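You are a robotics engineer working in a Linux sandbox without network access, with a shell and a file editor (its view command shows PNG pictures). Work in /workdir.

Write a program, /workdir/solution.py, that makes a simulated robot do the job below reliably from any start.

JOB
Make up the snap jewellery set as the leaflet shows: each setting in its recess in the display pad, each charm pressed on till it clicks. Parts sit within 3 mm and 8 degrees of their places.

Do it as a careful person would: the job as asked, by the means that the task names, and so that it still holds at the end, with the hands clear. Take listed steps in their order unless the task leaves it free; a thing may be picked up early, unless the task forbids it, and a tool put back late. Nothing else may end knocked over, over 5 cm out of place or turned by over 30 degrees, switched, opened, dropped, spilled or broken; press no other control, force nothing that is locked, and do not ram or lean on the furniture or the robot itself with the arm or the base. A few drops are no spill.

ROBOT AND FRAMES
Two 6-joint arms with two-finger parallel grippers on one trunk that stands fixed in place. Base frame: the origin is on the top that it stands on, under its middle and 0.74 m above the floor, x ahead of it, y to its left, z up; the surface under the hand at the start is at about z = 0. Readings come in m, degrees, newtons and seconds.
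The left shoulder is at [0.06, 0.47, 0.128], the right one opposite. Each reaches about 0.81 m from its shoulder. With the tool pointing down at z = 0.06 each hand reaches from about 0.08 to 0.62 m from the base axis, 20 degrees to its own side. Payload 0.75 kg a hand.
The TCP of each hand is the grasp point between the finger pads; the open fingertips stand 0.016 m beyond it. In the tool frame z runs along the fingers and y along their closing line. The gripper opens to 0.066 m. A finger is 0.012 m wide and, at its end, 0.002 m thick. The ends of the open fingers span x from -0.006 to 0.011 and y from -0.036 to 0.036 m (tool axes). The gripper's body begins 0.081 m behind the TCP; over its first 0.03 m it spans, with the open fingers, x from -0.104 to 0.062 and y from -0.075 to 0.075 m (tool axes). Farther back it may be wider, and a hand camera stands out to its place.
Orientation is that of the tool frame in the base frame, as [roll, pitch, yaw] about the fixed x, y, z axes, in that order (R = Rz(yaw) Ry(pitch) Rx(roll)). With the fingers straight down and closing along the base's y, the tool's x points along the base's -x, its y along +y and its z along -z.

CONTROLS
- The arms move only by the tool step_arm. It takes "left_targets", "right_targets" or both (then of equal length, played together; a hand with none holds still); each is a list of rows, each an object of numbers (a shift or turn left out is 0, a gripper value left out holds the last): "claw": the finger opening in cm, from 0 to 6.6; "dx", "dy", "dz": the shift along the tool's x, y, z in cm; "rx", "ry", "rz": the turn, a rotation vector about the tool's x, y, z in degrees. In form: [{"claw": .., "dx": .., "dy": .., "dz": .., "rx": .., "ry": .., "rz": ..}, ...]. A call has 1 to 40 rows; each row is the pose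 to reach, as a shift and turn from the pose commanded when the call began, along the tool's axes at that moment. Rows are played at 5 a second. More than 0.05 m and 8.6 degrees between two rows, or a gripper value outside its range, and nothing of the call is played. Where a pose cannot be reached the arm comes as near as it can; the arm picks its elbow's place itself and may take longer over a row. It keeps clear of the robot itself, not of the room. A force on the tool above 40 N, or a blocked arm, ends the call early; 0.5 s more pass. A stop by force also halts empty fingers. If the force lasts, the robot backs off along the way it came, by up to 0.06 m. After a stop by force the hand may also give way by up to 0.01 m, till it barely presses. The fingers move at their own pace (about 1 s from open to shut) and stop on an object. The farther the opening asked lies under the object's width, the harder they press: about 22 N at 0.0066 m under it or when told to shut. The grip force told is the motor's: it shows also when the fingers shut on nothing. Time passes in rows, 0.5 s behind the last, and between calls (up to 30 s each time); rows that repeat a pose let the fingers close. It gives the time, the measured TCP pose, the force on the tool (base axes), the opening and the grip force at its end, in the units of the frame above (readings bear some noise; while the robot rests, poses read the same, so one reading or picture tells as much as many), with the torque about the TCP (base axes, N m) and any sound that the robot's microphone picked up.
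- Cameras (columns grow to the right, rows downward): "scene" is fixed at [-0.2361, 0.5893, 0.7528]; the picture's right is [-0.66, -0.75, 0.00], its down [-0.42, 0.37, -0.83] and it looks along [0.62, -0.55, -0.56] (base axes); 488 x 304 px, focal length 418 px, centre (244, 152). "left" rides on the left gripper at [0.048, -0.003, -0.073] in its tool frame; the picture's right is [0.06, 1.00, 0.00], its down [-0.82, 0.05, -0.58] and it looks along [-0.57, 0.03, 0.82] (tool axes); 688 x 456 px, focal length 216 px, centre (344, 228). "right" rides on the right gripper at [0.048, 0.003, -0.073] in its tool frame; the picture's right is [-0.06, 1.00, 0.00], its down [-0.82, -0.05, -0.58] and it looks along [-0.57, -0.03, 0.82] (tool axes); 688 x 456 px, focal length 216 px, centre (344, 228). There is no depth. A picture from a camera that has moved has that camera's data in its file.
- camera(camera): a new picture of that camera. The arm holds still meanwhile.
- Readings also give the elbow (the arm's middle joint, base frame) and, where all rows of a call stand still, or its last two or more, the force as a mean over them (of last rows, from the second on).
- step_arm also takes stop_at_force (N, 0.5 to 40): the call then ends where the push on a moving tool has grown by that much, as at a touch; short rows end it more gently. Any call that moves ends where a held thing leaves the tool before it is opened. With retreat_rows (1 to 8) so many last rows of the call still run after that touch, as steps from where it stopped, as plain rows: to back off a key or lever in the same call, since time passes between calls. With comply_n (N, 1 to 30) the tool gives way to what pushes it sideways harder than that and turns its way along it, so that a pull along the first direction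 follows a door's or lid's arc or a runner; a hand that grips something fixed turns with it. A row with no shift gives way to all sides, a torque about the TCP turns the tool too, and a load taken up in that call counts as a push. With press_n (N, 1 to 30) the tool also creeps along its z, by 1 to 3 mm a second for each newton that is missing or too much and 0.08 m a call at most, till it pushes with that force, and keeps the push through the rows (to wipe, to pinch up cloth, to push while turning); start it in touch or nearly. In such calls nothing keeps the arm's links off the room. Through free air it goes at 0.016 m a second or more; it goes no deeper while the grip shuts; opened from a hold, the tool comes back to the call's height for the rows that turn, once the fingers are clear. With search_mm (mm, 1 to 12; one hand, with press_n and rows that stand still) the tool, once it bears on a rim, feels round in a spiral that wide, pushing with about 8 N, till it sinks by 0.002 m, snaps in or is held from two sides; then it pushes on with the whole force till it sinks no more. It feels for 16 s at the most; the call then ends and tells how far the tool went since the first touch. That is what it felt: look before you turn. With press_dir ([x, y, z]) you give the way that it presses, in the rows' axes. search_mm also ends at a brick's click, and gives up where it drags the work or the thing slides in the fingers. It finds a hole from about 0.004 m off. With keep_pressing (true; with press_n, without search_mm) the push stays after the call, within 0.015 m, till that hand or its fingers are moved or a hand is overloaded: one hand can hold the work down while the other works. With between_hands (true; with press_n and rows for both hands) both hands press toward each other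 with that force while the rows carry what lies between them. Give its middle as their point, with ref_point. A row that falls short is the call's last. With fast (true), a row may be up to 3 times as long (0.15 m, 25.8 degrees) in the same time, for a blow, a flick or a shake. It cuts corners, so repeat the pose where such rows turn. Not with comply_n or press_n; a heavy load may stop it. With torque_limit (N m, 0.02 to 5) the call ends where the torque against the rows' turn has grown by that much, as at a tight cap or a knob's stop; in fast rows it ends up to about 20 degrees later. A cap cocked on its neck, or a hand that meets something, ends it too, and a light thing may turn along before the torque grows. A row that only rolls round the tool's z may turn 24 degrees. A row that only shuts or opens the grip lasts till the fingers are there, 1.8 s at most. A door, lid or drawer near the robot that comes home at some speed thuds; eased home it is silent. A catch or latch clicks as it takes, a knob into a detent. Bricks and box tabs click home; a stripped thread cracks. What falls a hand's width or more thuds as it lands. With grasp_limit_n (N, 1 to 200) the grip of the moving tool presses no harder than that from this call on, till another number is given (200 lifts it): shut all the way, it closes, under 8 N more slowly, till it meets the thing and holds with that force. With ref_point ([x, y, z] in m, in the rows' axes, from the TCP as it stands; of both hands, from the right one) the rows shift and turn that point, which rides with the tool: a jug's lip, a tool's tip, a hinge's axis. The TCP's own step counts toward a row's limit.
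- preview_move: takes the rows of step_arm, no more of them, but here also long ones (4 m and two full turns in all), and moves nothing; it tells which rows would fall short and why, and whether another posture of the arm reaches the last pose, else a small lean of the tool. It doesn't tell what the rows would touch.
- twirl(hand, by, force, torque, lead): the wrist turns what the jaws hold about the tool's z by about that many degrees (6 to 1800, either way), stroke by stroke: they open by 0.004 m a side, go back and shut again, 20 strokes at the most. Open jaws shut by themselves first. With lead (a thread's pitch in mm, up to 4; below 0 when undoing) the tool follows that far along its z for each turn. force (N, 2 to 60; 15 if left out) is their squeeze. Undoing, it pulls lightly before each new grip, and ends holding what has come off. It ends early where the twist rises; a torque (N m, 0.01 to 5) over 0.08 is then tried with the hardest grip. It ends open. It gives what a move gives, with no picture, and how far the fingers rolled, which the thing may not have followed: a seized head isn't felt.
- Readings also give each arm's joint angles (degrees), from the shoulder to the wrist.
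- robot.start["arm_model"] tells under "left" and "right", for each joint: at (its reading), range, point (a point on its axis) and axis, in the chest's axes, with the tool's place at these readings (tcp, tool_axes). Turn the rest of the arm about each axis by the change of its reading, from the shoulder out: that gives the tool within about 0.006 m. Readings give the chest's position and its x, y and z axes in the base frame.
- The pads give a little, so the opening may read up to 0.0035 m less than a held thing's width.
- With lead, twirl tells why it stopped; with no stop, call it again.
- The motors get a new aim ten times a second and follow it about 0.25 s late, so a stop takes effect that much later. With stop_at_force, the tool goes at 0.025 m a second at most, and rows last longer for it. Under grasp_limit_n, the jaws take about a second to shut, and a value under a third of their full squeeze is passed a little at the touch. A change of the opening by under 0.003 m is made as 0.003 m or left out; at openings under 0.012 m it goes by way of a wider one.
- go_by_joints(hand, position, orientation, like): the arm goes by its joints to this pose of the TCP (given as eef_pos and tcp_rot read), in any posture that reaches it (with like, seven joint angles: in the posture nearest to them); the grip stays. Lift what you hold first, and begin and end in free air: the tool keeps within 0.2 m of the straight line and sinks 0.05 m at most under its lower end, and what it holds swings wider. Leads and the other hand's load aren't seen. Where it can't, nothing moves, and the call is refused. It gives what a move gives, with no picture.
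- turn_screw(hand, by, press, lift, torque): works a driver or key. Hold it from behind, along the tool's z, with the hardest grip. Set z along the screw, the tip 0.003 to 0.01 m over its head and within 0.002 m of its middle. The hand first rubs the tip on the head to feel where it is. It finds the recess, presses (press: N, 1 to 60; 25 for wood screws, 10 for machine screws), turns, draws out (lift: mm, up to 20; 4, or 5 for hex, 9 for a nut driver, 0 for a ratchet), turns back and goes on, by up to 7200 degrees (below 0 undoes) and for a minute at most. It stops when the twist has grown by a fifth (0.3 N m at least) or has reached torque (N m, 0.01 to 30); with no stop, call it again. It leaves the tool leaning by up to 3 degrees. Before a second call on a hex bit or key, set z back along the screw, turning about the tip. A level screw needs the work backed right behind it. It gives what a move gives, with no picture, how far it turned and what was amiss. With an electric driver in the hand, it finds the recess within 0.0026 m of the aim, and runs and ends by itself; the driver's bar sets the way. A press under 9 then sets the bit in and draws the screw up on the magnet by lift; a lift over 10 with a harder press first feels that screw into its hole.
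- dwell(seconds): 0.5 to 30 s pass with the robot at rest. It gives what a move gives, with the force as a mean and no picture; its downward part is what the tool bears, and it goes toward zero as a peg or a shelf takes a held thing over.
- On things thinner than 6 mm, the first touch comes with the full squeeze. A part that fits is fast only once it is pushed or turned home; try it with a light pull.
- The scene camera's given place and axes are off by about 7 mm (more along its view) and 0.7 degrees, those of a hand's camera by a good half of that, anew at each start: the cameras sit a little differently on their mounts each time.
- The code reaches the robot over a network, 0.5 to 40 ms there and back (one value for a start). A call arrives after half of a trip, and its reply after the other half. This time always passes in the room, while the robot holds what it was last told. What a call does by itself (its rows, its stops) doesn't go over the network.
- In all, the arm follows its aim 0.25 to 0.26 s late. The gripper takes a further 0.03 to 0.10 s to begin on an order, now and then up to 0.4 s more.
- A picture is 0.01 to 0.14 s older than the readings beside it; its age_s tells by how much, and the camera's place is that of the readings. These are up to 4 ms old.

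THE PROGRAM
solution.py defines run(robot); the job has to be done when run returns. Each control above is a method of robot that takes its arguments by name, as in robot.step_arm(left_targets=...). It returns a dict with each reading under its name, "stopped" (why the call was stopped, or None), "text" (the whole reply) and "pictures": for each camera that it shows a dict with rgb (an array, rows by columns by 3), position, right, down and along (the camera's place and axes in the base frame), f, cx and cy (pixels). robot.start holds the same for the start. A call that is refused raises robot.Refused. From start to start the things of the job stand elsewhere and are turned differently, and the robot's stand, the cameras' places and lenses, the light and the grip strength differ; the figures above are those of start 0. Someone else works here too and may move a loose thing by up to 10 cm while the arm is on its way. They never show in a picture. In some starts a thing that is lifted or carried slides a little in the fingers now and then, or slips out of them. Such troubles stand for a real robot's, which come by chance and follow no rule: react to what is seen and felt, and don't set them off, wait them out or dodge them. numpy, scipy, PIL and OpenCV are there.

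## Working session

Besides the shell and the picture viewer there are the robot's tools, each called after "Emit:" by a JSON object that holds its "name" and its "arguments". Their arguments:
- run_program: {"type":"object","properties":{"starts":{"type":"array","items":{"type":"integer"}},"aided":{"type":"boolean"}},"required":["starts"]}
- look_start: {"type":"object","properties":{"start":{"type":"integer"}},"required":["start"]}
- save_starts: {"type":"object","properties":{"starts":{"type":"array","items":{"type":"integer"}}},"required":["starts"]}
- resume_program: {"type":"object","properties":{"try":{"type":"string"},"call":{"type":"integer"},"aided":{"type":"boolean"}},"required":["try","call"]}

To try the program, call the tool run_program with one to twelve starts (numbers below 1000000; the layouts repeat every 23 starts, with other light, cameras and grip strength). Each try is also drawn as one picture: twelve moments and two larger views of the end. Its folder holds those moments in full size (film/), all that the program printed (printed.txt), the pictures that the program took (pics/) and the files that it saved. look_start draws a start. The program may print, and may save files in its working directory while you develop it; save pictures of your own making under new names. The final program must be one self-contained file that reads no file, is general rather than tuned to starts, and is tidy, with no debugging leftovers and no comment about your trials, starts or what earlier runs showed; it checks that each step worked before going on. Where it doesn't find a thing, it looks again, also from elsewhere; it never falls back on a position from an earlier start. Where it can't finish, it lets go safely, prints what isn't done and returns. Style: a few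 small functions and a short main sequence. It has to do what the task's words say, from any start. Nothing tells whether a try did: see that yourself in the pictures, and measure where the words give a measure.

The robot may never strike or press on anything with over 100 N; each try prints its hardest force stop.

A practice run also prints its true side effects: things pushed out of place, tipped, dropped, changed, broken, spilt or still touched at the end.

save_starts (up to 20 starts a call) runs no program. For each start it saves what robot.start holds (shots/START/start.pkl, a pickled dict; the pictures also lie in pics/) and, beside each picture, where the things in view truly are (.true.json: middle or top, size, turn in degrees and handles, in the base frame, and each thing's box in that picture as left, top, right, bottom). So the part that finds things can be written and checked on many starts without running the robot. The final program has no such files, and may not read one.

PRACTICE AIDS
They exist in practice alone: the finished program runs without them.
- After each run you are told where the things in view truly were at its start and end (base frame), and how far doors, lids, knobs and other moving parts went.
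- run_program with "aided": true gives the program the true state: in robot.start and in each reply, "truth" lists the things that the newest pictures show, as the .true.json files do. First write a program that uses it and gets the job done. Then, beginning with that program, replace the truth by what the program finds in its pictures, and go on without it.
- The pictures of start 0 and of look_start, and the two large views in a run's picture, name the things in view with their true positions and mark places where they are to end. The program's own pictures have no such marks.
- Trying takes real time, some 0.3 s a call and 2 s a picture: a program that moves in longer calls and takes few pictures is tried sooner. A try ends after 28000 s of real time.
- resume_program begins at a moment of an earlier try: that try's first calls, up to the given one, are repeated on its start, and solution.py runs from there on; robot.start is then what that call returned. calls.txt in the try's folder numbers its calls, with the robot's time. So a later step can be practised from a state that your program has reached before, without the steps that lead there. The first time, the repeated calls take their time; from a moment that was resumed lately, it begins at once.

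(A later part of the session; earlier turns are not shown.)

```bash
cd /workdir && ls && cat build.sh && wc -l src/*.py && cat src/i_pick.py
```

```text
al.py
all
ba0.pkl
build.sh
cams.py
cand.pkl
charms.pkl
core.py
core_old.py
d.sh
data.pkl
dev.py
e1.pkl
e1.py
e2.pkl
e2.py
e3.py
e4.pkl
e4.py
e5.py
e6.py
e7.py
e8.py
ex_020_start12.pkl
ex_020_start13.pkl
ex_020_start14.pkl
ex_020_start15.pkl
ex_020_start2.pkl
ex_020_start3.pkl
ex_020_start4.pkl
exp_drop.py
exp_fall.py
exp_first.py
exp_flip.py
exp_flip2.py
exp_guard.py
exp_seat.py
f1.py
f2.py
f3.py
fallen.pkl
fing.pkl
fing2.pkl
fitpad.py
fitshape.py
fix1.py
fric.py
keep.pkl
lay.py
layouts.pkl
leaf0.pkl
leaf1.pkl
leaf3.pkl
leaf4.pkl
look.py
m1.py
m2.py
m3.py
mkdata.py
mont.py
pics
rows.pkl
runs
shots
solution.py
src
src_015
src_016
src_020
src_025
src_029
src_old
start0
stat.sh
state10.pkl
t1.py
t10.py
t11.py
t12.py
t13.py
t14.py
t15.py
t16.py
t17.py
t18.py
t19.py
t2.py
t20.py
t21.py
t22.py
t23.py
t24.py
t25.py
t26.py
t27.py
t28.py
t29.py
t3.py
t30.py
t31.py
t32.py
t33.py
t34.py
t35.py
t36.py
t37.py
t38.py
t39.py
t4.py
t40.py
t41.py
t42.py
t43.py
t44.py
t45.py
t46.py
t47.py
t5.py
t50.py
t51.py
t52.py
t53.py
t54.py
t55.py
t56.py
t57.py
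t58.py
t6.py
t60.py
t61.py
t62.py
t63.py
t64.py
t65.py
t66.py
t66b.py
t67.py
t68.py
t69.py
t7.py
t70.py
t71.py
t72.py
t73.py
t74.py
t75.py
t76.py
t77.py
t78.py
t79.py
t8.py
t80.py
t81.py
t82.py
t83.py
t84.py
t9.py
t90.py
t91.py
t92.py
tools.py
v
x_common.py
x_fine.py
x_phys.py
x_survey.py
x_tips.py
#!/bin/bash
# ./build.sh [extra.py] : dev build;  ./build.sh final : tidy build
cd /workdir; cat src/[a-z]_*.py > all.tmp; (cat all.tmp; echo "def trace(*a): pass"; echo "trace_calibration=trace_route=trace") > core.py
if [ "$1" = final ]; then grep -v '^ *trace[(_]' all.tmp > solution.py; else cat all.tmp $1 src/dev.py > solution.py; fi; rm all.tmp; python -c "import solution"
   86 src/a_base.py
  235 src/b_arm.py
  104 src/c_view.py
  165 src/d_pad.py
   39 src/dev.py
   61 src/e_room.py
  184 src/f_find.py
  182 src/g_bench.py
  142 src/h_move.py
  322 src/i_pick.py
  262 src/j_job.py
 1782 total
# ---------------------------------------------------------------- picking up and putting down

Plan = namedtuple("Plan", "arm hold width direct")  # `direct`: fit to work with, not only to move
# How the hand may stand to a grip: turned half round or not, and leant by so many degrees.
LEANS = (0, 7, -7, 14, -14, 22, -22, 30, -30, 38, -38)
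STANCES = [(flip, lean) for lean in LEANS for flip in (0, 1)]
NEAR_UPRIGHT = STANCES[:10]
FAR_BACK = [(0, 54), (1, -40)]


def hold_for(grip, stance, height):
    """The tool's pose in a part's frame, the fingertips `height` above what the part lies on."""
    (x, y, turn, width), (flip, lean) = grip, stance
    # A stud is too short for the middle of leant fingertips, so it goes by their low corner.
    corner = np.clip(lean / 5, -4, 4) * MM * (width * MM <= STUD_WIDTH)
    point = (x * MM, y * MM, height + (5 * MM - abs(corner)) * abs(np.sin(lean * DEG)))
    return tool_pose(point, turn * DEG + flip * np.pi, lean * DEG) @ frame(-PADS - (corner, 0, 0))


def room_at(arm, pose, width, boxes):
    """The clearance for coming down to a tool pose, up to 12 mm; -1 if it is out of reach."""
    hover, points = pose @ frame((0, 0, -HOVER)), hand_points(min(width, OPEN))
    room = min(clearance([pose, raised(pose, 0.015)], points, boxes),
               clearance([hover], hand_points(OPEN), boxes), 12 * MM)
    if room < 0 or clearance([pose], points[points[:, 2] < -0.02], [BENCH_TOP]) < 8 * MM:
        return -1
    return -1 if any(arm.solve(p, STRETCH) is None for p in (pose, hover)) else room


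def grips_for(thing):
    """The ways to take a part: cost, grip, stances, the fingertips' height, and if it is direct.

    A part that is only to be moved is taken lower, or, where there is no room, by a stud.
    """
    on_bench = thing.on_bench()  # on the pad, its height is not known well enough
    if thing.kind in UPTURNED:
        length, half_width, _ = thing.shape.points.max(0) / MM
        yield -90, (1 + length / 7, 0, 0, 2 * half_width), FAR_BACK, 2 * MM, on_bench
    for rank, grip in enumerate(thing.shape.grips):
        if thing.kind in SETTINGS:
            if on_bench:
                yield 2 * rank, grip, NEAR_UPRIGHT, RECESS_DEPTH + 1.2 * MM, True
            yield 2 * rank + 10, grip, STANCES, (1.8 if on_bench else 1.0) * MM, False
        else:
            yield 0, grip, NEAR_UPRIGHT, 3.2 * MM, on_bench and thing.kind in DYES
            yield 10, grip, STANCES, (1.8 if on_bench else 3.2) * MM, False
    for (x, y), turn in itertools.product(thing.shape.studs, range(0, 180, 20)):
        yield 70, (x, y, turn, STUD_WIDTH / MM), STANCES, PLATE, False


def plan_grip(arms, bench, thing, target):
    """The best arm and grip for a part: upright, roomy, by the right arm, and not yet failed."""
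    options = [(cost + abs(stance[1]) + 25 * (arm is not arms[0]), arm, grip, stance, height, fit)
               for cost, grip, stances, height, fit in grips_for(thing)
               for arm in (arms[:1] if fit else arms) for stance in stances]
    boxes, least, best = bench.boxes(but=thing), np.inf, None
    for cost, arm, grip, stance, height, fit in sorted(options, key=lambda option: option[0]):
        if cost > least:
            break
        hold, width = hold_for(grip, stance, height), grip[3] * MM
        room = room_at(arm, thing.pose @ hold, width + thing.spare, boxes)
        if room < 0 or (fit and target is not None
                        and room_at(arm, target @ hold, width + thing.spare, boxes) < 2 * MM):
            continue
        cost += np.interp(room / MM, (0, 3, 12), (70, 27, 0))
        cost += 0.5 * abs(arm.solve(thing.pose @ hold)[5])
        for failed in bench.failed_grips:
            change = inverse(failed) @ thing.pose @ hold
            cost += 30 * (norm(turn_of(change)) < 35 * DEG and norm(change[:3, 3]) < 12 * MM)
        if cost < least:
            least, best = cost, Plan(arm, hold, width, fit)
    if best is None:
        raise Mishap("there is no way to grip it")
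    return best


def pick_up(bench, thing, plan):
    """Take a loose part off the bench and note how it sits in the hand."""
    arm, bench.trouble_spot = plan.arm, thing.middle()
    bench.failed_grips.append(thing.pose @ plan.hold)
    travel(arm, bench, arm.solve(thing.pose @ plan.hold @ frame((0, 0, -HOVER))), claw=OPEN)
    if not thing.sight(arm.look()):
        raise Mishap("it is no longer there")
    goal = thing.pose @ plan.hold
    arm.line_up(goal, 0.016, 1.2 * MM, claw=plan.width + thing.spare)
    arm.land(goal[:3, 3], 0.9 * MM if thing.kind in SETTINGS else 1.3 * MM)
    arm.grip(0)
    if not -4 * MM < arm.width - plan.width < 2 * MM:
        raise Mishap("the fingers did not close on it")
    view = arm.look()
    centring = frame((0, -apply(inverse(view.tcp), goal[:3, 3])[1], 0))
    thing.pose = level(view.tcp @ centring @ inverse(view.tcp) @ thing.pose, thing.pose[2, 3])
    if not thing.sight(view) and thing.kind in SETTINGS:
        raise Mishap("it does not show between the fingers")
    thing.held, thing.width = inverse(view.tcp) @ thing.pose, plan.width
    trace("   grip", round((arm.width - plan.width) / MM, 1), (apply(thing.held @ plan.hold, (0, 0, 0)) / MM).round(1))
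    bench.loose.remove(thing)
    bench.failed_grips.clear()
    arm.load = thing
    back_off(arm)


def check_hold(view, thing):
    """See how the part sits in the fingers now; False if it does not show there."""
    trace_before = thing.held
    thing.pose = view.tcp @ thing.held
    there = thing.sight(view, IN_HAND, view.tcp @ frame(PADS))
    thing.held = inverse(view.tcp) @ thing.pose
    trace_change = frame(-PADS) @ thing.held @ inverse(trace_before) @ frame(PADS)
    trace("   held", (trace_change[:3, 3] / MM).round(1), (turn_of(trace_change) / DEG).round(1))
    return there and view.width > thing.width - 4 * MM


def let_go(arm, bench, pose, rise=HOVER):
    """Open the fingers, leaving the part at `pose`, and draw the hand back."""
    thing, arm.load = arm.load, None
    thing.pose, bench.trouble_spot = pose, pose[:3, 3]
    bench.loose.append(thing)
    arm.grip(thing.width + 8 * MM)
    back_off(arm, rise)


def handy(right, thing, pose, boxes, room):
    """Whether the right arm could go on with a part that is left at `pose`."""
    if thing.kind in FALLEN:
        return all(tipping_poses(right, thing.kind, flat(x, y) @ pose, boxes, room)
                   for x, y in itertools.product((5 * MM, -5 * MM), repeat=2))
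    _, grip, stances, height, _ = next(grips_for(thing))
    tools = [pose @ hold_for(grip, stance, height) for stance in stances[:2]]
    return any(room_at(right, tool, grip[3] * MM + thing.spare, boxes) > room for tool in tools)


def staging_place(arm, right, bench, attitude=frame()):
    """A free place near by, if possible a handy one, to leave the held part in this attitude."""
    spots = apply(bench.floor, table_grid((-0.22, -0.32), (0.14, 0.27), 0.02, 0).reshape(-1, 3))
    boxes, thing, others = bench.boxes(), arm.load, []
    reach = norm((spots - apply(right.base(), right.pivots[1]))[:, :2])
    spots = spots[(reach > 0.25) & (reach < 0.54) & (distances(spots, boxes) > 0.025)]
    spots = spots[np.argsort(norm(spots - thing.pose[:3, 3]))]
    turns = (0,) if thing.kind == "upturned" else sorted(range(-150, 181, 30), key=abs)
    for gap, spot, turn in itertools.product((0.02, 0.008), spots, turns):
        pose = flat(*spot, yaw_of(thing.pose) + turn * DEG) @ flat(-thing.shape.grips[0][0] * MM, 0)
        tool = pose @ attitude @ inverse(thing.held)
        if (distances(apply(pose, thing.shape.points), boxes).min() > gap
                and room_at(arm, tool, thing.width + thing.spare, boxes) > gap / 2):
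            if handy(right, thing, pose, boxes, gap / 2):
                return pose
            others.append(pose)
    if not others:
        raise Mishap("there is no free place to put it down")
    return others[0]


def put_down(arm, bench, pose):
    """Leave the held part at a pose."""
    thing = arm.load
    travel(arm, bench, arm.solve(pose @ inverse(thing.held) @ frame((0, 0, -HOVER))))
    check_hold(arm.look(), thing)
    goal = pose @ inverse(thing.held)
    arm.line_up(goal, 0.016, 2 * MM)
    arm.lower(goal[:3, 3], push=2 * MM)
    let_go(arm, bench, level(arm.tcp() @ thing.held, pose[2, 3]))


def take(arms, bench, thing, target=None):
    """Pick a part up with the arm that suits, the other out of the way; returns the plan."""
    right, left = arms
    plan = plan_grip(arms, bench, thing, target)
    trace(thing.kind, plan.arm.side, plan.direct, round(np.arccos(-plan.hold[2, 2]) / DEG), round(plan.width / MM), thing.pose[:3, 3].round(3))
    if plan.arm is left and not left.calibrated:
        park(right, bench)
        if not calibrate(left, bench, 0.05):
            raise Mishap("the left camera did not find the pad")
        plan = plan_grip(arms, bench, thing, target)
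    park(right if plan.arm is left else left, bench)
    pick_up(bench, thing, plan)
    return plan


def fetch(arms, bench, kind, target=None):
    """Get a part of this kind into the right hand, by way of a better place if it lies badly."""
    for _ in range(4):
        things = [thing for thing in bench.loose if thing.kind == kind]
        if not things:
            raise Mishap("it was not found")
        thing = min(things, key=lambda t: norm((t.pose - bench.pad)[:2, 3]))
        plan = take(arms, bench, thing, target)
        if plan.direct:
            return thing
        put_down(plan.arm, bench, staging_place(plan.arm, arms[0], bench))
    raise Mishap("it could not be brought within reach")


# ---------------------------------------------------------------- righting a fallen part

# For a quarter turn: how far the hand leans each way, and where the fingertips take the charm
# and leave it (ahead of its middle and above the bench, in mm).
TIPPING = {"upturned": (42 * DEG, (0, 6), (0, 11.5)), "on edge": (33 * DEG, (2, 6.8), (0, 7.5))}
TIPPING_OPENING = 0.036


def tipping_poses(arm, kind, pose, boxes, room):
    """The tool's poses that tip a charm along its x (any way, if upturned); None without room."""
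    lean, first, last = TIPPING[kind]
    way = [(first, lean), *(((0, 30), lean * k / 2) for k in (2, 1, 0, -1, -2)), (last, -lean)]
    options = []
    for turn, flip in itertools.product(range(0, 360 if kind == "upturned" else 1, 20), (0, 1)):
        poses = [pose @ flat(0, 0, 0, turn * DEG) @ flat(ahead * MM, 0, height * MM)
                 @ tool_pose((0, 0, 0), flip * np.pi, (-1) ** flip * angle + 2 * DEG) @ frame(-PADS)
                 for (ahead, height), angle in way]
        if all(room_at(arm, p, TIPPING_OPENING, boxes) > room for p in poses):
            strain = np.abs([arm.solve(p)[[2, 3, 5]] for p in poses]) / np.radians((138, 65, 160))
            options.append((strain.max(), poses))
    strain, poses = min(options, key=lambda option: option[0], default=(1, None))
    return poses if strain < 1 and pose[2, 3] < FELT / 2 else None


def tip_over(arm, bench, poses):
    """Take a charm with the hand leant far back, and leave it with the hand leant far forward."""
    first, *turning, last = poses
    travel(arm, bench, arm.solve(raised(first, 0.04)), claw=OPEN)
    arm.line_up(first, 0.016, 1.2 * MM, claw=TIPPING_OPENING)
    arm.land(first[:3, 3], 1.3 * MM)
    arm.grip(0)
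    trace("   tipping", arm.width)
    taken = arm.width > 8 * MM
    if taken:
        arm.move(*map(arm.solve, turning), pace=0.015)
        arm.line_up(last, 0.016, 2 * MM)
        arm.land(last[:3, 3], 2 * MM)
    arm.grip(TIPPING_OPENING)
    back_off(arm)
    return taken


def examine(arms, bench, spot):
    """Look closely at an odd spot; if a fallen charm lies there, tip it till it is upright."""
    (right, left), heading = arms, 0.0
    bench.examined.append(spot)
    for _ in range(7):
        park(left, bench)
        bench.trouble_spot = spot
        views = look_from(right, bench, [viewpoint(right, bench, spot, 0.08, r) for r in (0, 50)])
        if views:
            bench.scan(views, spot[:2] - 0.02, spot[:2] + 0.02)
        near = [odd for odd in bench.odd_spots if norm(odd - spot) < 0.04]
        found = locate_fallen(views, near[0]) if views and near else None
        if found is None:
            return
        charm = Thing(*found)
        if np.cos(yaw_of(charm.pose) - heading) < 0:  # keep turning it the same way round
            charm.pose = charm.pose @ flat(0, 0, 0, np.pi)
        poses = tipping_poses(right, charm.kind, charm.pose, bench.boxes(), 3 * MM)
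        trace("!!! fallen", found[0], found[1][:3, 3].round(3), round(yaw_of(charm.pose) / DEG), poses is not None)
        if poses is None:
            bench.loose.append(charm)
            arm = take(arms, bench, charm).arm
            put_down(arm, bench, staging_place(arm, right, bench))
            heading = yaw_of(charm.pose)
        elif tip_over(right, bench, poses):
            heading = np.arctan2(*(poses[0] - poses[-1])[1::-1, 2])
        else:
            return
        spot = charm.pose[:3, 3]


def on_its_point(shape, angle=104 * DEG):
    """The pose of an upturned setting that is turned over its point; at 180 degrees it lies."""
    point = np.array([shape.points[:, 0].max(), 0, 0])
    height = max(0, 0.035 - point[0])  # the hand, nearly level, needs room below it
    hinge = flat(point[0], 0, height, np.pi)
    return hinge @ frame(turn=(0, angle, 0)) @ frame(-point - (0, 0, PLATE))


def lay_over(arm, bench):
    """Stand the held setting on its point, past the vertical, and lay it on its back.

    A short one is left to topple. A long one would bounce, so it swivels between the fingertips
    as they go down and the hand comes upright.
    """
    thing, way = arm.load, []
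    place = staging_place(arm, arm, bench, on_its_point(thing.shape))
    standing = place @ on_its_point(thing.shape) @ inverse(thing.held)
    slant = np.arctan2(-standing[2, 0], -standing[2, 2])
    for share in np.linspace(0, 1, 6) if thing.shape.points.max() > 0.06 else [0]:
        rigid = place @ on_its_point(thing.shape, (104 + 66 * share) * DEG) @ inverse(thing.held)
        hand = standing @ frame(turn=(0, slant * share ** 2, 0))
        way.append(arm.solve(frame(apply(rigid, PADS) - apply(hand, PADS)) @ hand))
    travel(arm, bench, arm.solve(raised(standing, 0.03)))
    arm.move(*(q for q in way if q is not None), pace=0.008)
    let_go(arm, bench, place)


def turn_up(arms, bench, kind):
    """Turn over the settings of this kind that, at a second look too, lie on their studs."""
    for looks in range(6):
        thing = next((thing for thing in bench.parts(kind) if thing.kind in UPTURNED), None)
        if thing is None:
            return
        if looks:
            trace("!!! upturned", kind, thing.pose[:3, 3].round(3), round(yaw_of(thing.pose) / DEG))
            plan = take(arms, bench, thing)
            if plan.direct:
                lay_over(plan.arm, bench)
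            else:
                put_down(plan.arm, bench, staging_place(plan.arm, arms[0], bench))
                park(arms[1], bench)
        look_round(arms[0], bench, thing.middle())


def search(arms, bench, kind, roll, anew):
    """Make sure of an upright loose part of this kind: near by first, then over the whole bench."""
    park(arms[1], bench)
    for everywhere in (False, True):
        if everywhere and (anew or not bench.parts(kind)):
            survey(arms[0], bench, roll)
        turn_up(arms, bench, kind)
        spots, bench.odd_spots = bench.odd_spots, []
        for spot in spots:
            if kind in DYES and bench.missing(kind):
                examine(arms, bench, spot)
        bench.odd_spots = []
```

```bash
cd /workdir && cat src/j_job.py
```

```text
# ---------------------------------------------------------------- the assembly

ATTEMPTS = 7
# Where to look for the pad, one after the other: x, y and the camera's roll.
PAD_SEARCH = [(0.33, -0.2, 45), (0.3, -0.2, -30), (0.3, -0.4, 0), (0.25, 0.0, 0)]
# Where to look at a held part and its place from, in the tool's axes from straight above.
ASIDE = [(0, 0, 0), (-0.025, 0, 0), (-0.035, 0.01, -0.02), (-0.01, -0.02, -0.03)]


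def track_pad(view, bench):
    """Bring the pad's place, and that of what is mounted on it, up to date; False if unseen."""
    pose, count, share = refine([view.without(bench.mounted())], bench.pad_edges(), bench.pad,
                                (3 * MM, 3 * MM, 1e-5, 1e-5, 1e-5, 0.02), (6, 3, 2))
    trace("   pad", count, round(share, 2), ((pose - bench.pad)[:2, 3] / MM).round(1))
    if share < 0.4 or count < 30:
        return False
    bench.move_pad(pose)
    return True


def take_aim(arm, bench, pose, setting=None):
    """Over where the held part is to go, see exactly where it, the pad and its setting are."""
    for aside in ASIDE[1:] if setting else ASIDE:
        travel(arm, bench, arm.solve(raised(pose @ inverse(arm.load.held), 0.04) @ frame(aside)))
        view = arm.look()
        if check_hold(view, arm.load) and track_pad(view.without([arm.load]), bench):
            view = view.without([arm.load] + bench.mounted(charms_only=True))
            if setting is None or setting.sight(view, IN_RECESS):
                return
    raise Mishap("it and its place do not both show")


def lies_seated(arm, bench, recess):
    """Whether a setting lies down in this recess; its height is told by looks from two sides."""
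    sights = []
    for side, lean in ((28, 0), (-28, 0), (0, 32), (0, -12)):
        setting = Thing(recess.kind, bench.seat(recess))
        q = viewpoint(arm, bench, setting.middle(), 0.09, side=side, lean=lean)
        for view in look_from(arm, bench, [q] if len(sights) < 2 else []):
            if track_pad(view.without([setting]), bench) and setting.sight(view, ON_RECESS):
                to_seat, top = inverse(bench.seat(recess)), setting.shape.points + (0, 0, PLATE)
                rim = apply(to_seat @ setting.pose, top)
                ray = apply(to_seat, view.pose[:3, 3]) - rim
                ray /= ray[:, 2:]
                sights.append((rim - top - ray * (rim - top)[:, 2:], ray))
                trace("   side", side, lean, (sights[-1][0].mean(0) / MM).round(1), ray.mean(0).round(2))
    if len(sights) < 2:
        return False
    (shift, ray), (other_shift, other_ray) = sights
    height = ((shift - other_shift) * (other_ray - ray)).sum(1) / norm(other_ray - ray) ** 2
    aside = norm((shift + ray * height[:, None])[:, :2])
    trace("   seated", recess.kind, *(round(v / MM, 1) for v in (aside.max(), height.mean(), height.max())))
    return -RECESS_DEPTH < height.max() < 0.5 * MM and aside.max() < 2.6 * MM


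def seat_setting(arm, bench, recess):
    """Lay the held setting into its recess, feeling round till it sinks."""
    setting = arm.load
    take_aim(arm, bench, bench.seat(recess))
    goal = bench.seat(recess) @ inverse(setting.held)
    span = norm(apply(setting.held, setting.shape.points)[:, :2]).max()
    arm.line_up(raised(goal, RECESS_DEPTH), 6 * MM, 0.4 * MM, span)
    trace("   above", ((arm.landing_miss(raised(goal, RECESS_DEPTH))) / MM).round(1), "roll", round(arm.q[5] / DEG))
    arm.lower(goal[:3, 3], push=1.5 * MM)
    trace("   down", ((arm.tcp() - goal)[:3, 3] / MM).round(1), arm.push)
    for radius in (2.5, 4, 5.5):
        arm.wiggle(radius * MM)
        trace("   wiggled", ((arm.tcp() - goal)[:3, 3] / MM).round(1), arm.push)
        if arm.tcp()[2, 3] < goal[2, 3] + 1.1 * MM:
            break
        if arm.push < 4:
            arm.press(2 * MM)
    let_go(arm, bench, bench.seat(recess))
    if not lies_seated(arm, bench, recess):
        raise Mishap("it does not show seated")


def place_setting(arms, bench, recess):
    """Get a setting into its recess, unless one turns out to lie in it already; returns it."""
    for setting in bench.loose:
        there = norm((setting.pose - bench.seat(recess))[:2, 3]) < 5 * MM
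        if there and setting.kind == recess.kind and lies_seated(arms[0], bench, recess):
            break
    else:
        setting = fetch(arms, bench, recess.kind, bench.pad @ recess.place)
        seat_setting(arms[0], bench, recess)
    setting.pose = bench.seat(recess)
    return setting


def roomiest(arm, bench, setting, stud):
    """The turn about a stud that leaves the fingers the most room, with the least wrist roll."""
    charm, boxes, options = arm.load, bench.boxes(but=setting), []
    for turn in np.arange(0, 2 * np.pi, 15 * DEG):
        pose = setting.pose @ stud @ flat(0, 0, 0, turn) @ inverse(charm.held)
        room = min(room_at(arm, pose, charm.width + 8 * MM, boxes), 7 * MM)
        if room > 0:
            options.append((0.7 * abs(arm.solve(pose)[5]) - room / MM, turn))
    if not options:
        raise Mishap("the stud is out of reach")
    return flat(0, 0, 0, min(options)[1])


def press_home(arm, most):
    """Push down in steps till the charm snaps or the push has reached `most` newtons."""
    for _ in range(most // 4):
        if arm.snapped or arm.push > most - 2:
            break
        arm.press(4 * MM)
        trace("     =", (arm.tcp()[2, 3] / MM).round(1), arm.push, arm.snapped)


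def press_with_tips(arm, charm):
    """Press on the charm's top with the shut fingers."""
    trace("   tips")
    arm.grip(0)
    goal = tool_pose(apply(charm.pose, (0, 0, CHARM_TOP)), yaw_of(arm.tcp()) + np.pi) @ frame(-PADS)
    arm.line_up(goal, 10 * MM, 0.7 * MM)
    arm.lower(goal[:3, 3], push=2 * MM)
    press_home(arm, 32)
    back_off(arm, 0.03)


def mount_charm(arm, bench, setting, x, y):
    """Set the held charm on a stud and press it on till it snaps."""
    charm, stud = arm.load, flat(x * MM, y * MM, PLATE)
    stud = stud @ roomiest(arm, bench, setting, stud)
    take_aim(arm, bench, setting.pose @ stud, setting)
    goal = setting.pose @ stud @ inverse(charm.held)
    arm.snapped = False
    arm.line_up(raised(goal, STUD), 6 * MM, 0.45 * MM)
    trace("   above", ((arm.landing_miss(raised(goal, STUD))) / MM).round(1), "roll", round(arm.q[5] / DEG))
    arm.lower(goal[:3, 3], push=2 * MM)
    trace("   down", ((arm.tcp() - goal)[:3, 3] / MM).round(1), arm.push)
    if arm.tcp()[2, 3] > goal[2, 3] + 2.5 * MM:
        arm.wiggle(2.5 * MM)
    press_home(arm, 22)
    trace("   end", ((arm.tcp() - goal)[:3, 3] / MM).round(1), arm.push, arm.snapped)
    let_go(arm, bench, setting.pose @ stud, 0.03)
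    if not arm.snapped and charm.sight(arm.look()):
        press_with_tips(arm, charm)
    if not arm.snapped:
        raise Mishap("it did not snap on")


def empty_hands(arms, bench):
    """Put down what is still held and draw the hands back."""
    for arm in arms:
        if arm.load:
            bench.trouble_spot, arm.load.pose = arm.tcp()[:3, 3], arm.tcp() @ arm.load.held
            if arm.width > arm.load.width - 4 * MM:
                back_off(arm, 0.03)
                put_down(arm, bench, staging_place(arm, arms[0], bench))
            arm.load = None
        if arm.tcp()[2, 3] < 0.06:
            arm.grip(arm.width + 8 * MM)
            back_off(arm)


def recover(arms, bench):
    """After a mishap, free the hands and see where the pad and the parts near by now lie."""
    right, left = arms
    empty_hands(arms, bench)
    park(left, bench)
    for view in look_from(right, bench, [viewpoint(right, bench, bench.pad[:3, 3], 0.2)]):
        bench.sight_leaflet(view)
        pose = sight_pad(view, bench)
        if pose is not None and norm(apply(pose - bench.pad, FELT_EDGE[0])[:, :2]).max() > 4 * MM:
            trace("!!! pad moved", (pose - bench.pad)[:3, 3].round(3))
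            bench.move_pad(level(pose, FELT))
    look_round(right, bench, bench.trouble_spot)


def carry_out(arms, bench, step):
    """Fetch a step's part and fit it, looking for it again and starting over if that goes wrong."""
    right = arms[0]
    for attempt in range(ATTEMPTS):
        try:
            if attempt:
                recover(arms, bench)
            search(arms, bench, step.kind, -12 * attempt - 20, anew=attempt in (3, 5))
            if step.stud:
                part = fetch(arms, bench, step.kind)
                mount_charm(right, bench, bench.done[STEPS[step.recess]], *step.stud)
            else:
                part = place_setting(arms, bench, LEAFLET[step.recess])
            bench.loose.remove(part)
            bench.done[step] = part
            return
        except (Mishap, right.robot.Refused) as trouble:
            print(f"{describe(step)}: {trouble}")
    raise Mishap(f"{ATTEMPTS} attempts were in vain")


def describe(step):
    setting = LEAFLET[step.recess].kind
    return f"{step.kind} charm on the {setting}" if step.stud else f"{setting} into its recess"


def find_bench(arms):
    """Look for the pad and measure the right arm against it; returns the bench, or None."""
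    right, left = arms
    for x, y, roll in PAD_SEARCH:
        guess = Bench(flat(x, y, FELT), arms)
        park(left, guess)
        q = viewpoint(right, guess, guess.pad[:3, 3], 0.26, roll)
        for view in look_from(right, guess, [q]):
            pose = sight_pad(view, guess)
            if pose is not None:
                # The camera is not yet true enough to tell a slight turn from none.
                yaw = yaw_of(pose) if abs(yaw_of(pose)) > 7 * DEG else 0
                pad = flat(pose[0, 3], pose[1, 3], FELT, yaw)
                fit_errors(right, [(view, view.edges(guess.pad_edges(), pose, 2), pad)])
                bench = Bench(pad, arms)
                bench.sight_leaflet(view)
                if calibrate(right, bench):
                    trace_calibration(right, pad)
                    bench.furniture[len(FURNITURE):] = robot_boxes(arms)
                    return bench
    return None


def inspect(arm, bench):
    """Look the set over; charms that show in their place from no side are not done after all."""
    unseen = [step for step in bench.done if step.stud]
    for roll, side, lean in ((0, 0, 0), (0, 25, 15), (0, -25, 15), (70, 0, 30), (-70, 0, -15)):
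        q = viewpoint(arm, bench, bench.pad[:3, 3], 0.13, roll, side, lean)
        for view in look_from(arm, bench, [q] if unseen else []):
            unseen = [step for step in unseen
                      if locate_charm(view, step.kind, bench.done[step].pose, 4 * MM) is None]
            trace("   unseen", len(unseen))
    for step in unseen:
        del bench.done[step]


def withdraw(arms, bench):
    """Leave both hands empty and clear of the work, whatever has gone before."""
    for _ in range(3):
        try:
            empty_hands(arms, bench)
            for arm in arms:
                park(arm, bench)
            return
        except (Mishap, arms[0].robot.Refused) as trouble:
            print(f"Withdrawing: {trouble}")


def run(robot):
    arms = Arm(robot, "right"), Arm(robot, "left")
    bench = find_bench(arms)
    if bench is None:
        print("Nothing is done: the display pad was not found.")
        return
    try:
        survey(arms[0], bench)
        for step in STEPS:
            carry_out(arms, bench, step)
        inspect(arms[0], bench)
    except (Mishap, robot.Refused) as trouble:
        print(f"Giving up: {trouble}")
    withdraw(arms, bench)
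    print("Not done: " + "; ".join(map(describe, bench.to_do())) if bench.to_do() else "All done.")
```

```bash
cd /workdir && cat src/a_base.py src/b_arm.py src/c_view.py
```

```text
"""Make up the snap jewellery set: five settings into the display pad, twelve charms on top."""
import copy
import itertools
from collections import namedtuple

import cv2
import numpy as np
from scipy.ndimage import gaussian_filter1d
from scipy.spatial.transform import Rotation

MM = 0.001
DEG = np.pi / 180


class Mishap(Exception):
    """A step did not work out, so the part has to be found and tried again."""


# ---------------------------------------------------------------- geometry

def frame(shift=(0, 0, 0), turn=(0, 0, 0)):
    """A 4x4 pose from a shift and a rotation vector."""
    pose = np.eye(4)
    pose[:3, :3] = cv2.Rodrigues(np.array(turn, float))[0]
    pose[:3, 3] = shift
    return pose


def flat(x, y, z=0.0, yaw=0.0):
    return frame((x, y, z), (0, 0, yaw))


def from_axes(position, axes):
    pose = frame(position)
    pose[:3, :3] = Rotation.from_matrix(np.transpose(axes)).as_matrix()
    return pose


def inverse(pose):
    return np.linalg.inv(pose)


def apply(pose, points):
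    return np.asarray(points) @ pose[:3, :3].T + pose[:3, 3]


def turn_of(pose):
    return Rotation.from_matrix(pose[:3, :3]).as_rotvec()


def yaw_of(pose):
    return np.arctan2(pose[1, 0], pose[0, 0])


def wrap(angle):
    return (angle + np.pi) % (2 * np.pi) - np.pi


def norm(vectors):
    return np.linalg.norm(vectors, axis=-1)


def raised(pose, height):
    return frame((0, 0, height)) @ pose


def level(pose, height):
    return flat(pose[0, 3], pose[1, 3], height, yaw_of(pose))


def tool_pose(point, heading, lean=0.0, side=0.0):
    """Fingers down at a point, the camera facing `heading`, the fingers leant toward it."""
    return flat(*point, heading) @ frame(turn=(side, 0, 0)) @ frame(turn=(0, np.pi - lean, 0))


def robust_fit(residuals, x, spread, scale):
    """Least squares that discounts residuals above `scale`, with a prior of `spread` about zero."""
    for _ in range(4):
        r = residuals(x)
        slopes = np.stack([residuals(x + 1e-6 * unit) - r for unit in np.eye(len(x))]) / 1e-6
        weighted = slopes / (1 + (r / scale) ** 2)
        x = x - np.linalg.solve(weighted @ slopes.T + np.diag(spread ** -2.0),
                                weighted @ r + x / spread ** 2)
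    return x


# ---------------------------------------------------------------- the arms

JOINTS = [0, 1, 3, 4, 5, 6]
OPEN = 0.066
PADS = np.array([3, 0, 16.9]) * MM  # the middle of the fingertips' ends, in the tool frame
ELBOW_ROOM = 0.55  # how far to the side an elbow may swing, for the wall
STIFFNESS = np.array([1, 2, 1.5, 1, 1, 1])  # of the joints, relative to each other
# How far joint zeros (6), camera mount (shift, turn) and arm base (shift, turn) may be off.
ERROR_SPREAD = np.r_[[2 * DEG] * 6, 2 * MM, 2 * MM, 8 * MM, [0.3 * DEG] * 3,
                     0.03, 0.03, 0.01, [0.5 * DEG] * 3]


class Arm:
    """One arm: its kinematics, its measured errors, and moves that allow for sag and friction."""

    def __init__(self, robot, side):
        self.robot, self.side = robot, side
        start, model = robot.start, robot.start["arm_model"][side]
        chest = from_axes(start["chest position"], start["chest axes"])
        axes = np.array(model["axis"])[JOINTS] @ chest[:3, :3].T
        self.axes = axes / norm(axes)[:, None]
        self.pivots = apply(chest, model["point"])[JOINTS]
        self.home = np.radians(model["at"])[JOINTS]
        self.limits = np.radians(model["range"])[JOINTS]
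        self.tool = chest @ from_axes(model["tcp"], model["tool_axes"])
        self.errors, self.calibrated = np.zeros(len(ERROR_SPREAD)), False
        self.q, self.load, self.snapped = self.home, None, False
        self.read(start)
        self.mount = inverse(self.chain(self.q)[0]) @ camera_pose(start["pictures"][side])
        self.aim, self.anchored = self.q - self.softness(self.q)[0], False

    def chain(self, q):
        """The tool's pose and Jacobian at joint readings q, as the robot reckons them."""
        pose, axes, pivots = np.eye(4), [], []
        for axis, pivot, angle in zip(self.axes, self.pivots, q - self.home):
            axes.append(pose[:3, :3] @ axis)
            pivots.append(apply(pose, pivot))
            step = frame(turn=axis * angle)
            step[:3, 3] = pivot - step[:3, :3] @ pivot
            pose = pose @ step
        pose = pose @ self.tool
        return pose, np.c_[np.cross(axes, pose[:3, 3] - pivots), axes].T

    def unchain(self, goal, q):
        """The joint readings near q that give the pose `goal`, or None."""
        for _ in range(25):
            pose, jacobian = self.chain(q)
            miss = np.r_[goal[:3, 3] - pose[:3, 3], turn_of(goal @ inverse(pose))]
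            if norm(miss) < 1e-6:
                return q
            step = np.linalg.solve(jacobian.T @ jacobian + 1e-7 * np.eye(6), jacobian.T @ miss)
            q = q + step * min(1, 0.6 / np.abs(step).max())
        return None

    def base(self):
        return frame(self.errors[12:15], self.errors[15:])

    def tcp(self, q=None):
        """Where the tool truly is at joint readings q."""
        return self.base() @ self.chain((self.q if q is None else q) + self.errors[:6])[0]

    def eye(self):
        """The camera's true pose in the tool frame."""
        return self.mount @ frame(self.errors[6:9], self.errors[9:12])

    def solve(self, pose, stretch=0.597):
        """The joint readings (elbow up, wrist bent down) that truly give `pose`, or None."""
        goal = inverse(self.base()) @ pose
        wrist = apply(goal, (0, 0, -0.2)) - self.pivots[1]
        if not 0.2 < norm(wrist) < stretch or norm(wrist[:2]) < 0.09:
            return None
        bearing = np.arctan2(wrist[1], wrist[0])
        roll = wrap(bearing - yaw_of(goal) - np.pi)
        q = self.unchain(goal, np.array([bearing, 0.3, 1.5, 0, 1.3, roll]))
        if q is None:
            return None
        q = q - self.errors[:6]
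        inside = (q > self.limits[:, 0] + 4 * DEG) & (q < self.limits[:, 1] - 4 * DEG)
        pan, tilt = (frame(turn=self.axes[k] * (q[k] - self.home[k])) for k in (0, 1))
        elbow = self.pivots[1] + apply(pan @ tilt, self.pivots[2] - self.pivots[1])
        bent = q[4] > 12 * DEG and abs(q[3]) < 80 * DEG
        return q if inside.all() and bent and abs(elbow[1]) < ELBOW_ROOM else None

    def read(self, reply):
        pose = frame(reply[self.side + "_eef_pos"])
        pose[:3, :3] = Rotation.from_euler("xyz", reply[self.side + "_tcp_rot"], True).as_matrix()
        rough = np.radians(reply[self.side + "_joint angles"])[JOINTS]
        fine = self.unchain(pose, rough)
        self.q = rough if fine is None else fine
        self.width = reply[self.side + "_grip_width"]
        self.push = reply[self.side + "_contact_force"][2]
        self.snapped |= any(sound in str(reply.get("heard")) for sound in ("snap", "click"))

    def softness(self, q):
        """How far each joint sags at q, and how far its aim must lead it to make it move."""
        load = norm(apply(self.chain(q)[0], (0, 0, -0.2))[:2] - self.pivots[1, :2])
        return (np.array([0, 2.5 * load - 0.1, 0.5, 0, 0, 0]) * DEG,
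                np.array([0.22, 1.35 * load, 0.45, 0.15, 0.13, 0.3]) * DEG)

    def anchor(self):
        """In free air, command the pose that the arm is in, so that its aim is known exactly."""
        self.aim = self.q - self.softness(self.q)[0]
        pose = self.chain(self.aim)[0]
        angles = Rotation.from_matrix(pose[:3, :3]).as_euler("xyz", True)
        self.read(self.robot.go_by_joints(
            hand=self.side, position=pose[:3, 3].tolist(), orientation=angles.tolist(),
            like=np.insert(np.degrees(self.aim), 2, 0).tolist()))
        self.anchored = True

    def rows(self, aims, claw=None):
        origin, rows = inverse(self.chain(self.aim)[0]), []
        for aim in aims:
            step = origin @ self.chain(aim)[0]
            values = np.r_[step[:3, 3] * 100, np.degrees(turn_of(step))].tolist()
            rows.append(dict(zip(("dx", "dy", "dz", "rx", "ry", "rz"), values)))
            if claw is not None:
                rows[-1]["claw"] = float(min(claw, OPEN) * 100)
        return {self.side + "_targets": rows}

    def play(self, aims, claw=None):
        """Run the motors through a list of joint aims."""
        reply = self.robot.step_arm(**self.rows(aims, claw))
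        self.aim = aims[-1]
        self.read(reply)
        if reply["stopped"] or "out of reach" in reply["text"]:
            self.lose_aim(reply["stopped"] or "the arm could not follow")

    def lose_aim(self, why):
        """Give up a move after which the commanded pose is no longer known."""
        self.aim, self.anchored = self.q - self.softness(self.q)[0], False
        raise Mishap(why)

    def move(self, *path, claw=None, pace=0.04):
        """Go through postures, at most `pace` metres a row, and come to rest at the last."""
        corners = [self.aim]
        for here, goal in zip((self.q, *path), path):
            sag, lead = self.softness(goal)
            corners.append(goal - sag + lead * np.clip((goal - here) / (0.2 * DEG), -1, 1))
        way = np.vstack([np.linspace(a, b, 6, endpoint=False) for a, b in zip(corners, corners[1:])]
                        + [corners[-1]])
        poses = [self.chain(q)[0] for q in way]
        steps = [inverse(a) @ b for a, b in zip(poses, poses[1:])]
        time = np.cumsum([0] + [max(norm(s[:3, 3]) / pace, norm(turn_of(s)) / (8 * DEG), 1e-6)
                                for s in steps])
        ticks = np.linspace(0, time[-1], int(time[-1]) + 2)[1:]
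        aims = list(np.transpose([np.interp(ticks, time, joint) for joint in way.T]))
        aims += [corners[-1]] * 2
        for first in range(0, len(aims), 40):
            self.play(aims[first:first + 40], claw)

    def grip(self, claw):
        """Let the joints rest where they are, then set the fingers."""
        rest = self.q - self.softness(self.q)[0]
        if claw < self.width:  # only half way, or a shoulder with little friction would rise
            rest = (rest + self.aim) / 2
        self.play([rest])
        self.play([rest] * 3, claw)

    def landing(self, point):
        """The posture that brings the TCP to `point` by the shoulder and two wrist joints alone."""
        q, free = self.q.copy(), [1, 3, 4]
        for _ in range(3):
            jacobian = self.base()[:3, :3] @ self.chain(q + self.errors[:6])[1][:3]
            q[free] += np.linalg.solve(jacobian[:, free], point - self.tcp(q)[:3, 3])
        return q

    def line_up(self, pose, height, tolerance, span=0.0, claw=None):
        """Stand `height` above a pose so that lowering the shoulder alone lands on it.

        The joints stick and slip, so the wrist, whose slips are the shortest, is sent back
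        and brought up again until it happens to rest within `tolerance`, which also holds
        for points that lie `span` to the side of the tool.
        """
        above = self.solve(pose)
        if above is None:
            raise Mishap("the place is out of reach")
        above[1] += height / self.chain(above)[1][2, 1]
        self.move(above, claw=claw, pace=0.015)
        sag, lead = self.softness(self.q)
        rest = self.q - sag
        for _ in range(8):
            landing = self.landing(pose[:3, 3])
            miss = (landing - self.q) * (0, 0, 0, 1, 1, 0)
            miss[5] = turn_of(inverse(self.tcp(landing)) @ pose)[2]
            way = np.sign(miss) * (np.abs(miss) * (0, 0, 0, 0.2, 0.2, span) > tolerance)
            if not way.any():
                break
            rest[3:] = (self.q + miss * np.abs(way))[3:]
            aim = rest + way * lead
            back = aim - way * np.maximum(np.abs(miss), 1.0 * DEG)
            self.play([back, back, aim, aim])

    def lower(self, point, push=0.0):
        """Move the shoulder alone till the TCP is at `point`, aiming `push` metres deeper still."""
        sag, lead = self.softness(self.q)
        aim, turn = self.q - sag, self.landing(point - (0, 0, push))[1] - self.q[1]
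        aim[1] += turn + np.sign(turn) * lead[1]
        self.play(list(np.linspace(self.q - sag, aim, 6)[1:]) + [aim] * 2)

    def land(self, point, tolerance):
        """Come down to a point, or till a touch; the shoulder jerks, so it may take tries."""
        push = 0.0
        for attempt in range(8):
            if attempt:
                self.lower(point, -8 * MM)
            self.lower(point, push)
            height = self.tcp()[2, 3] - point[2]
            trace("   land", round(push / MM, 1), round(height / MM, 1), self.push)
            if abs(height) < tolerance * (1 + attempt / 8) or self.push > 5:
                break
            push = np.clip(push + 0.6 * height, -5 * MM, 3 * MM)
        if height > 3 * MM:
            raise Mishap("something is in the way of the fingers")

    def press(self, depth):
        """Aim `depth` deeper, sharing it among the joints so that the push stays vertical."""
        jacobian = self.chain(self.q)[1]
        give = jacobian[2] / STIFFNESS
        aim = self.aim - give * depth / (jacobian[2] @ give)
        self.play([(self.aim + aim) / 2, aim, aim, aim])

    def wiggle(self, radius):
        """Keep up the push and feel round in a circle with the wrist."""
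        angles = np.linspace(0, 2.25 * np.pi, 10)
        circle = np.outer(np.cos(angles), np.eye(6)[3]) + np.outer(np.sin(angles), np.eye(6)[4])
        circle[:, 5] = 0.5 * np.sin(2 * angles)
        self.play(list(self.aim + circle * radius / 0.2) + [self.aim] * 2)

    def look(self):
        picture = self.robot.camera(camera=self.side)["pictures"][self.side]
        fine = self.unchain(camera_pose(picture) @ inverse(self.mount), self.q)
        self.q = self.q if fine is None else fine
        return View(self, picture)


# ---------------------------------------------------------------- pictures

# The outline of a finger, in the tool frame, from its inner face.
FINGER = np.array([(-22, 3, -55), (-8.9, 1.9, -8), (-1.7, 0.3, 16.5), (8.7, 0.3, 16.5),
                   (13.5, 11.2, -8), (18, 30, -30), (18, 150, -30), (-22, 150, -55)]) * MM


def camera_pose(picture):
    return from_axes(picture["position"], [picture[k] for k in ("right", "down", "along")])


class View:
    """A hand camera's picture, with the arm's posture at the time."""

    def __init__(self, arm, picture):
        self.arm, self.q, self.width = arm, arm.q, arm.width
        self.tone = cv2.GaussianBlur(np.log(np.float32(picture["rgb"]) + 20), (0, 0), 0.6)
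        self.f, self.centre = picture["f"], np.array([picture["cx"], picture["cy"]]) - 0.5
        self.place()

    def place(self):
        """Work out the camera's pose and what the fingers hide, from the arm's known errors."""
        self.tcp = self.arm.tcp(self.q)
        self.pose = self.tcp @ self.arm.eye()
        free = np.zeros(self.tone.shape[:2], np.uint8)
        free[1:3 * len(free) // 4, 1:-1] = 1
        for side in (-1, 1):
            finger = (FINGER + (0, self.width / 2, 0)) * (1, side, 1)
            cv2.fillPoly(free, [self.project(apply(self.tcp, finger)).round().astype(np.int32)], 0)
        self.free = cv2.erode(free, np.ones((7, 7))).astype(np.float32)

    def without(self, things):
        """This view with the places where these parts show left out."""
        view = copy.copy(self)
        view.free = self.free.copy()
        for thing in things:
            body = np.vstack([apply(thing.pose, 1.1 * thing.shape.points + (0, 0, height))
                              for height in (0, PLATE + STUD)])
            cv2.fillConvexPoly(view.free, cv2.convexHull(self.project(body).astype(np.int32)), 0)
        return view

    def project(self, points, pose=None):
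        pose = self.pose if pose is None else pose
        local = (points - pose[:3, 3]) @ pose[:3, :3]
        return local[..., :2] / np.maximum(local[..., 2:], 1e-3) * self.f + self.centre

    def sees(self, points):
        return sample(self.free, self.project(points)) > 0.5

    def profiles(self, pose, points, tangents, offsets):
        """Colour slopes across a model's edges, at pixel offsets from where they would show."""
        pixels = self.project(apply(pose, points))
        along = self.project(apply(pose, points + 1e-4 * tangents)) - pixels
        along /= norm(along)[:, None] + 1e-12
        across = along[:, ::-1] * (-1, 1)
        spots = pixels[:, None] + offsets[:, None] * across[:, None]
        slopes = sum(sample(self.tone, spots + k * along[:, None] + across[:, None] / 2)
                     - sample(self.tone, spots + k * along[:, None] - across[:, None] / 2)
                     for k in (-1, 0, 1)) / 3
        return pixels, across, slopes

    def edges(self, model, pose, reach):
        """Find a model's edges within `reach` pixels: model points, their pixels and normals."""
        points, tangents, colours = model(apply(inverse(pose), self.pose[:3, 3]))
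        seen = self.sees(apply(pose, points))
        offsets = np.arange(-reach, reach + 0.1, 0.5)
        pixels, across, slopes = self.profiles(pose, points, tangents, offsets)
        strength = np.einsum("nkc,nc->nk", slopes, colours)
        best = 1 + np.argmax((strength * np.exp(-0.5 * (offsets / reach) ** 2))[:, 1:-1], 1)
        before, peak, after = (strength[np.arange(len(best)), best + k] for k in (-1, 0, 1))
        bend = np.minimum(before + after - 2 * peak, -1e-6)
        shift = offsets[best] + 0.25 * (before - after) / bend
        good = seen & (peak > 0.035) & (peak >= before) & (peak >= after)
        return points[good], (pixels + shift[:, None] * across)[good], across[good], seen.sum()

    def misses(self, edges, pose, camera=None):
        """How many pixels the found edges lie from those of the model at `pose`."""
        points, pixels, across, _ = edges
        return ((self.project(apply(pose, points), camera) - pixels) * across).sum(1)


def sample(image, pixels):
    """The image's values at an array of pixel positions; zero outside it."""
    grid = np.clip(pixels, -9, 9999).astype(np.float32)
    grid = grid.reshape(-1, grid.shape[-2] if grid.ndim > 1 else 1, 2)
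    values = cv2.remap(image, grid, None, cv2.INTER_LINEAR)
    return values.reshape(pixels.shape[:-1] + image.shape[2:])


def refine(views, model, pose, spread, reaches):
    """Fit a model's pose to its edges; returns it with the count and share of edges that agree."""
    change = np.zeros(6)
    for reach in reaches:
        found = [view.edges(model, pose @ frame(change[:3], change[3:]), reach) for view in views]

        def misses(x):
            moved = pose @ frame(x[:3], x[3:])
            return np.concatenate([view.misses(e, moved) for view, e in zip(views, found)])
        change = robust_fit(misses, change, np.asarray(spread, float), reach / 5)
    pixels_per_mm = views[0].f * MM / norm(views[0].pose[:3, 3] - pose[:3, 3])
    count = (np.abs(misses(change)) < max(0.8, 0.6 * pixels_per_mm)).sum()
    return pose @ frame(change[:3], change[3:]), count, count / max(sum(e[3] for e in found), 1)
```

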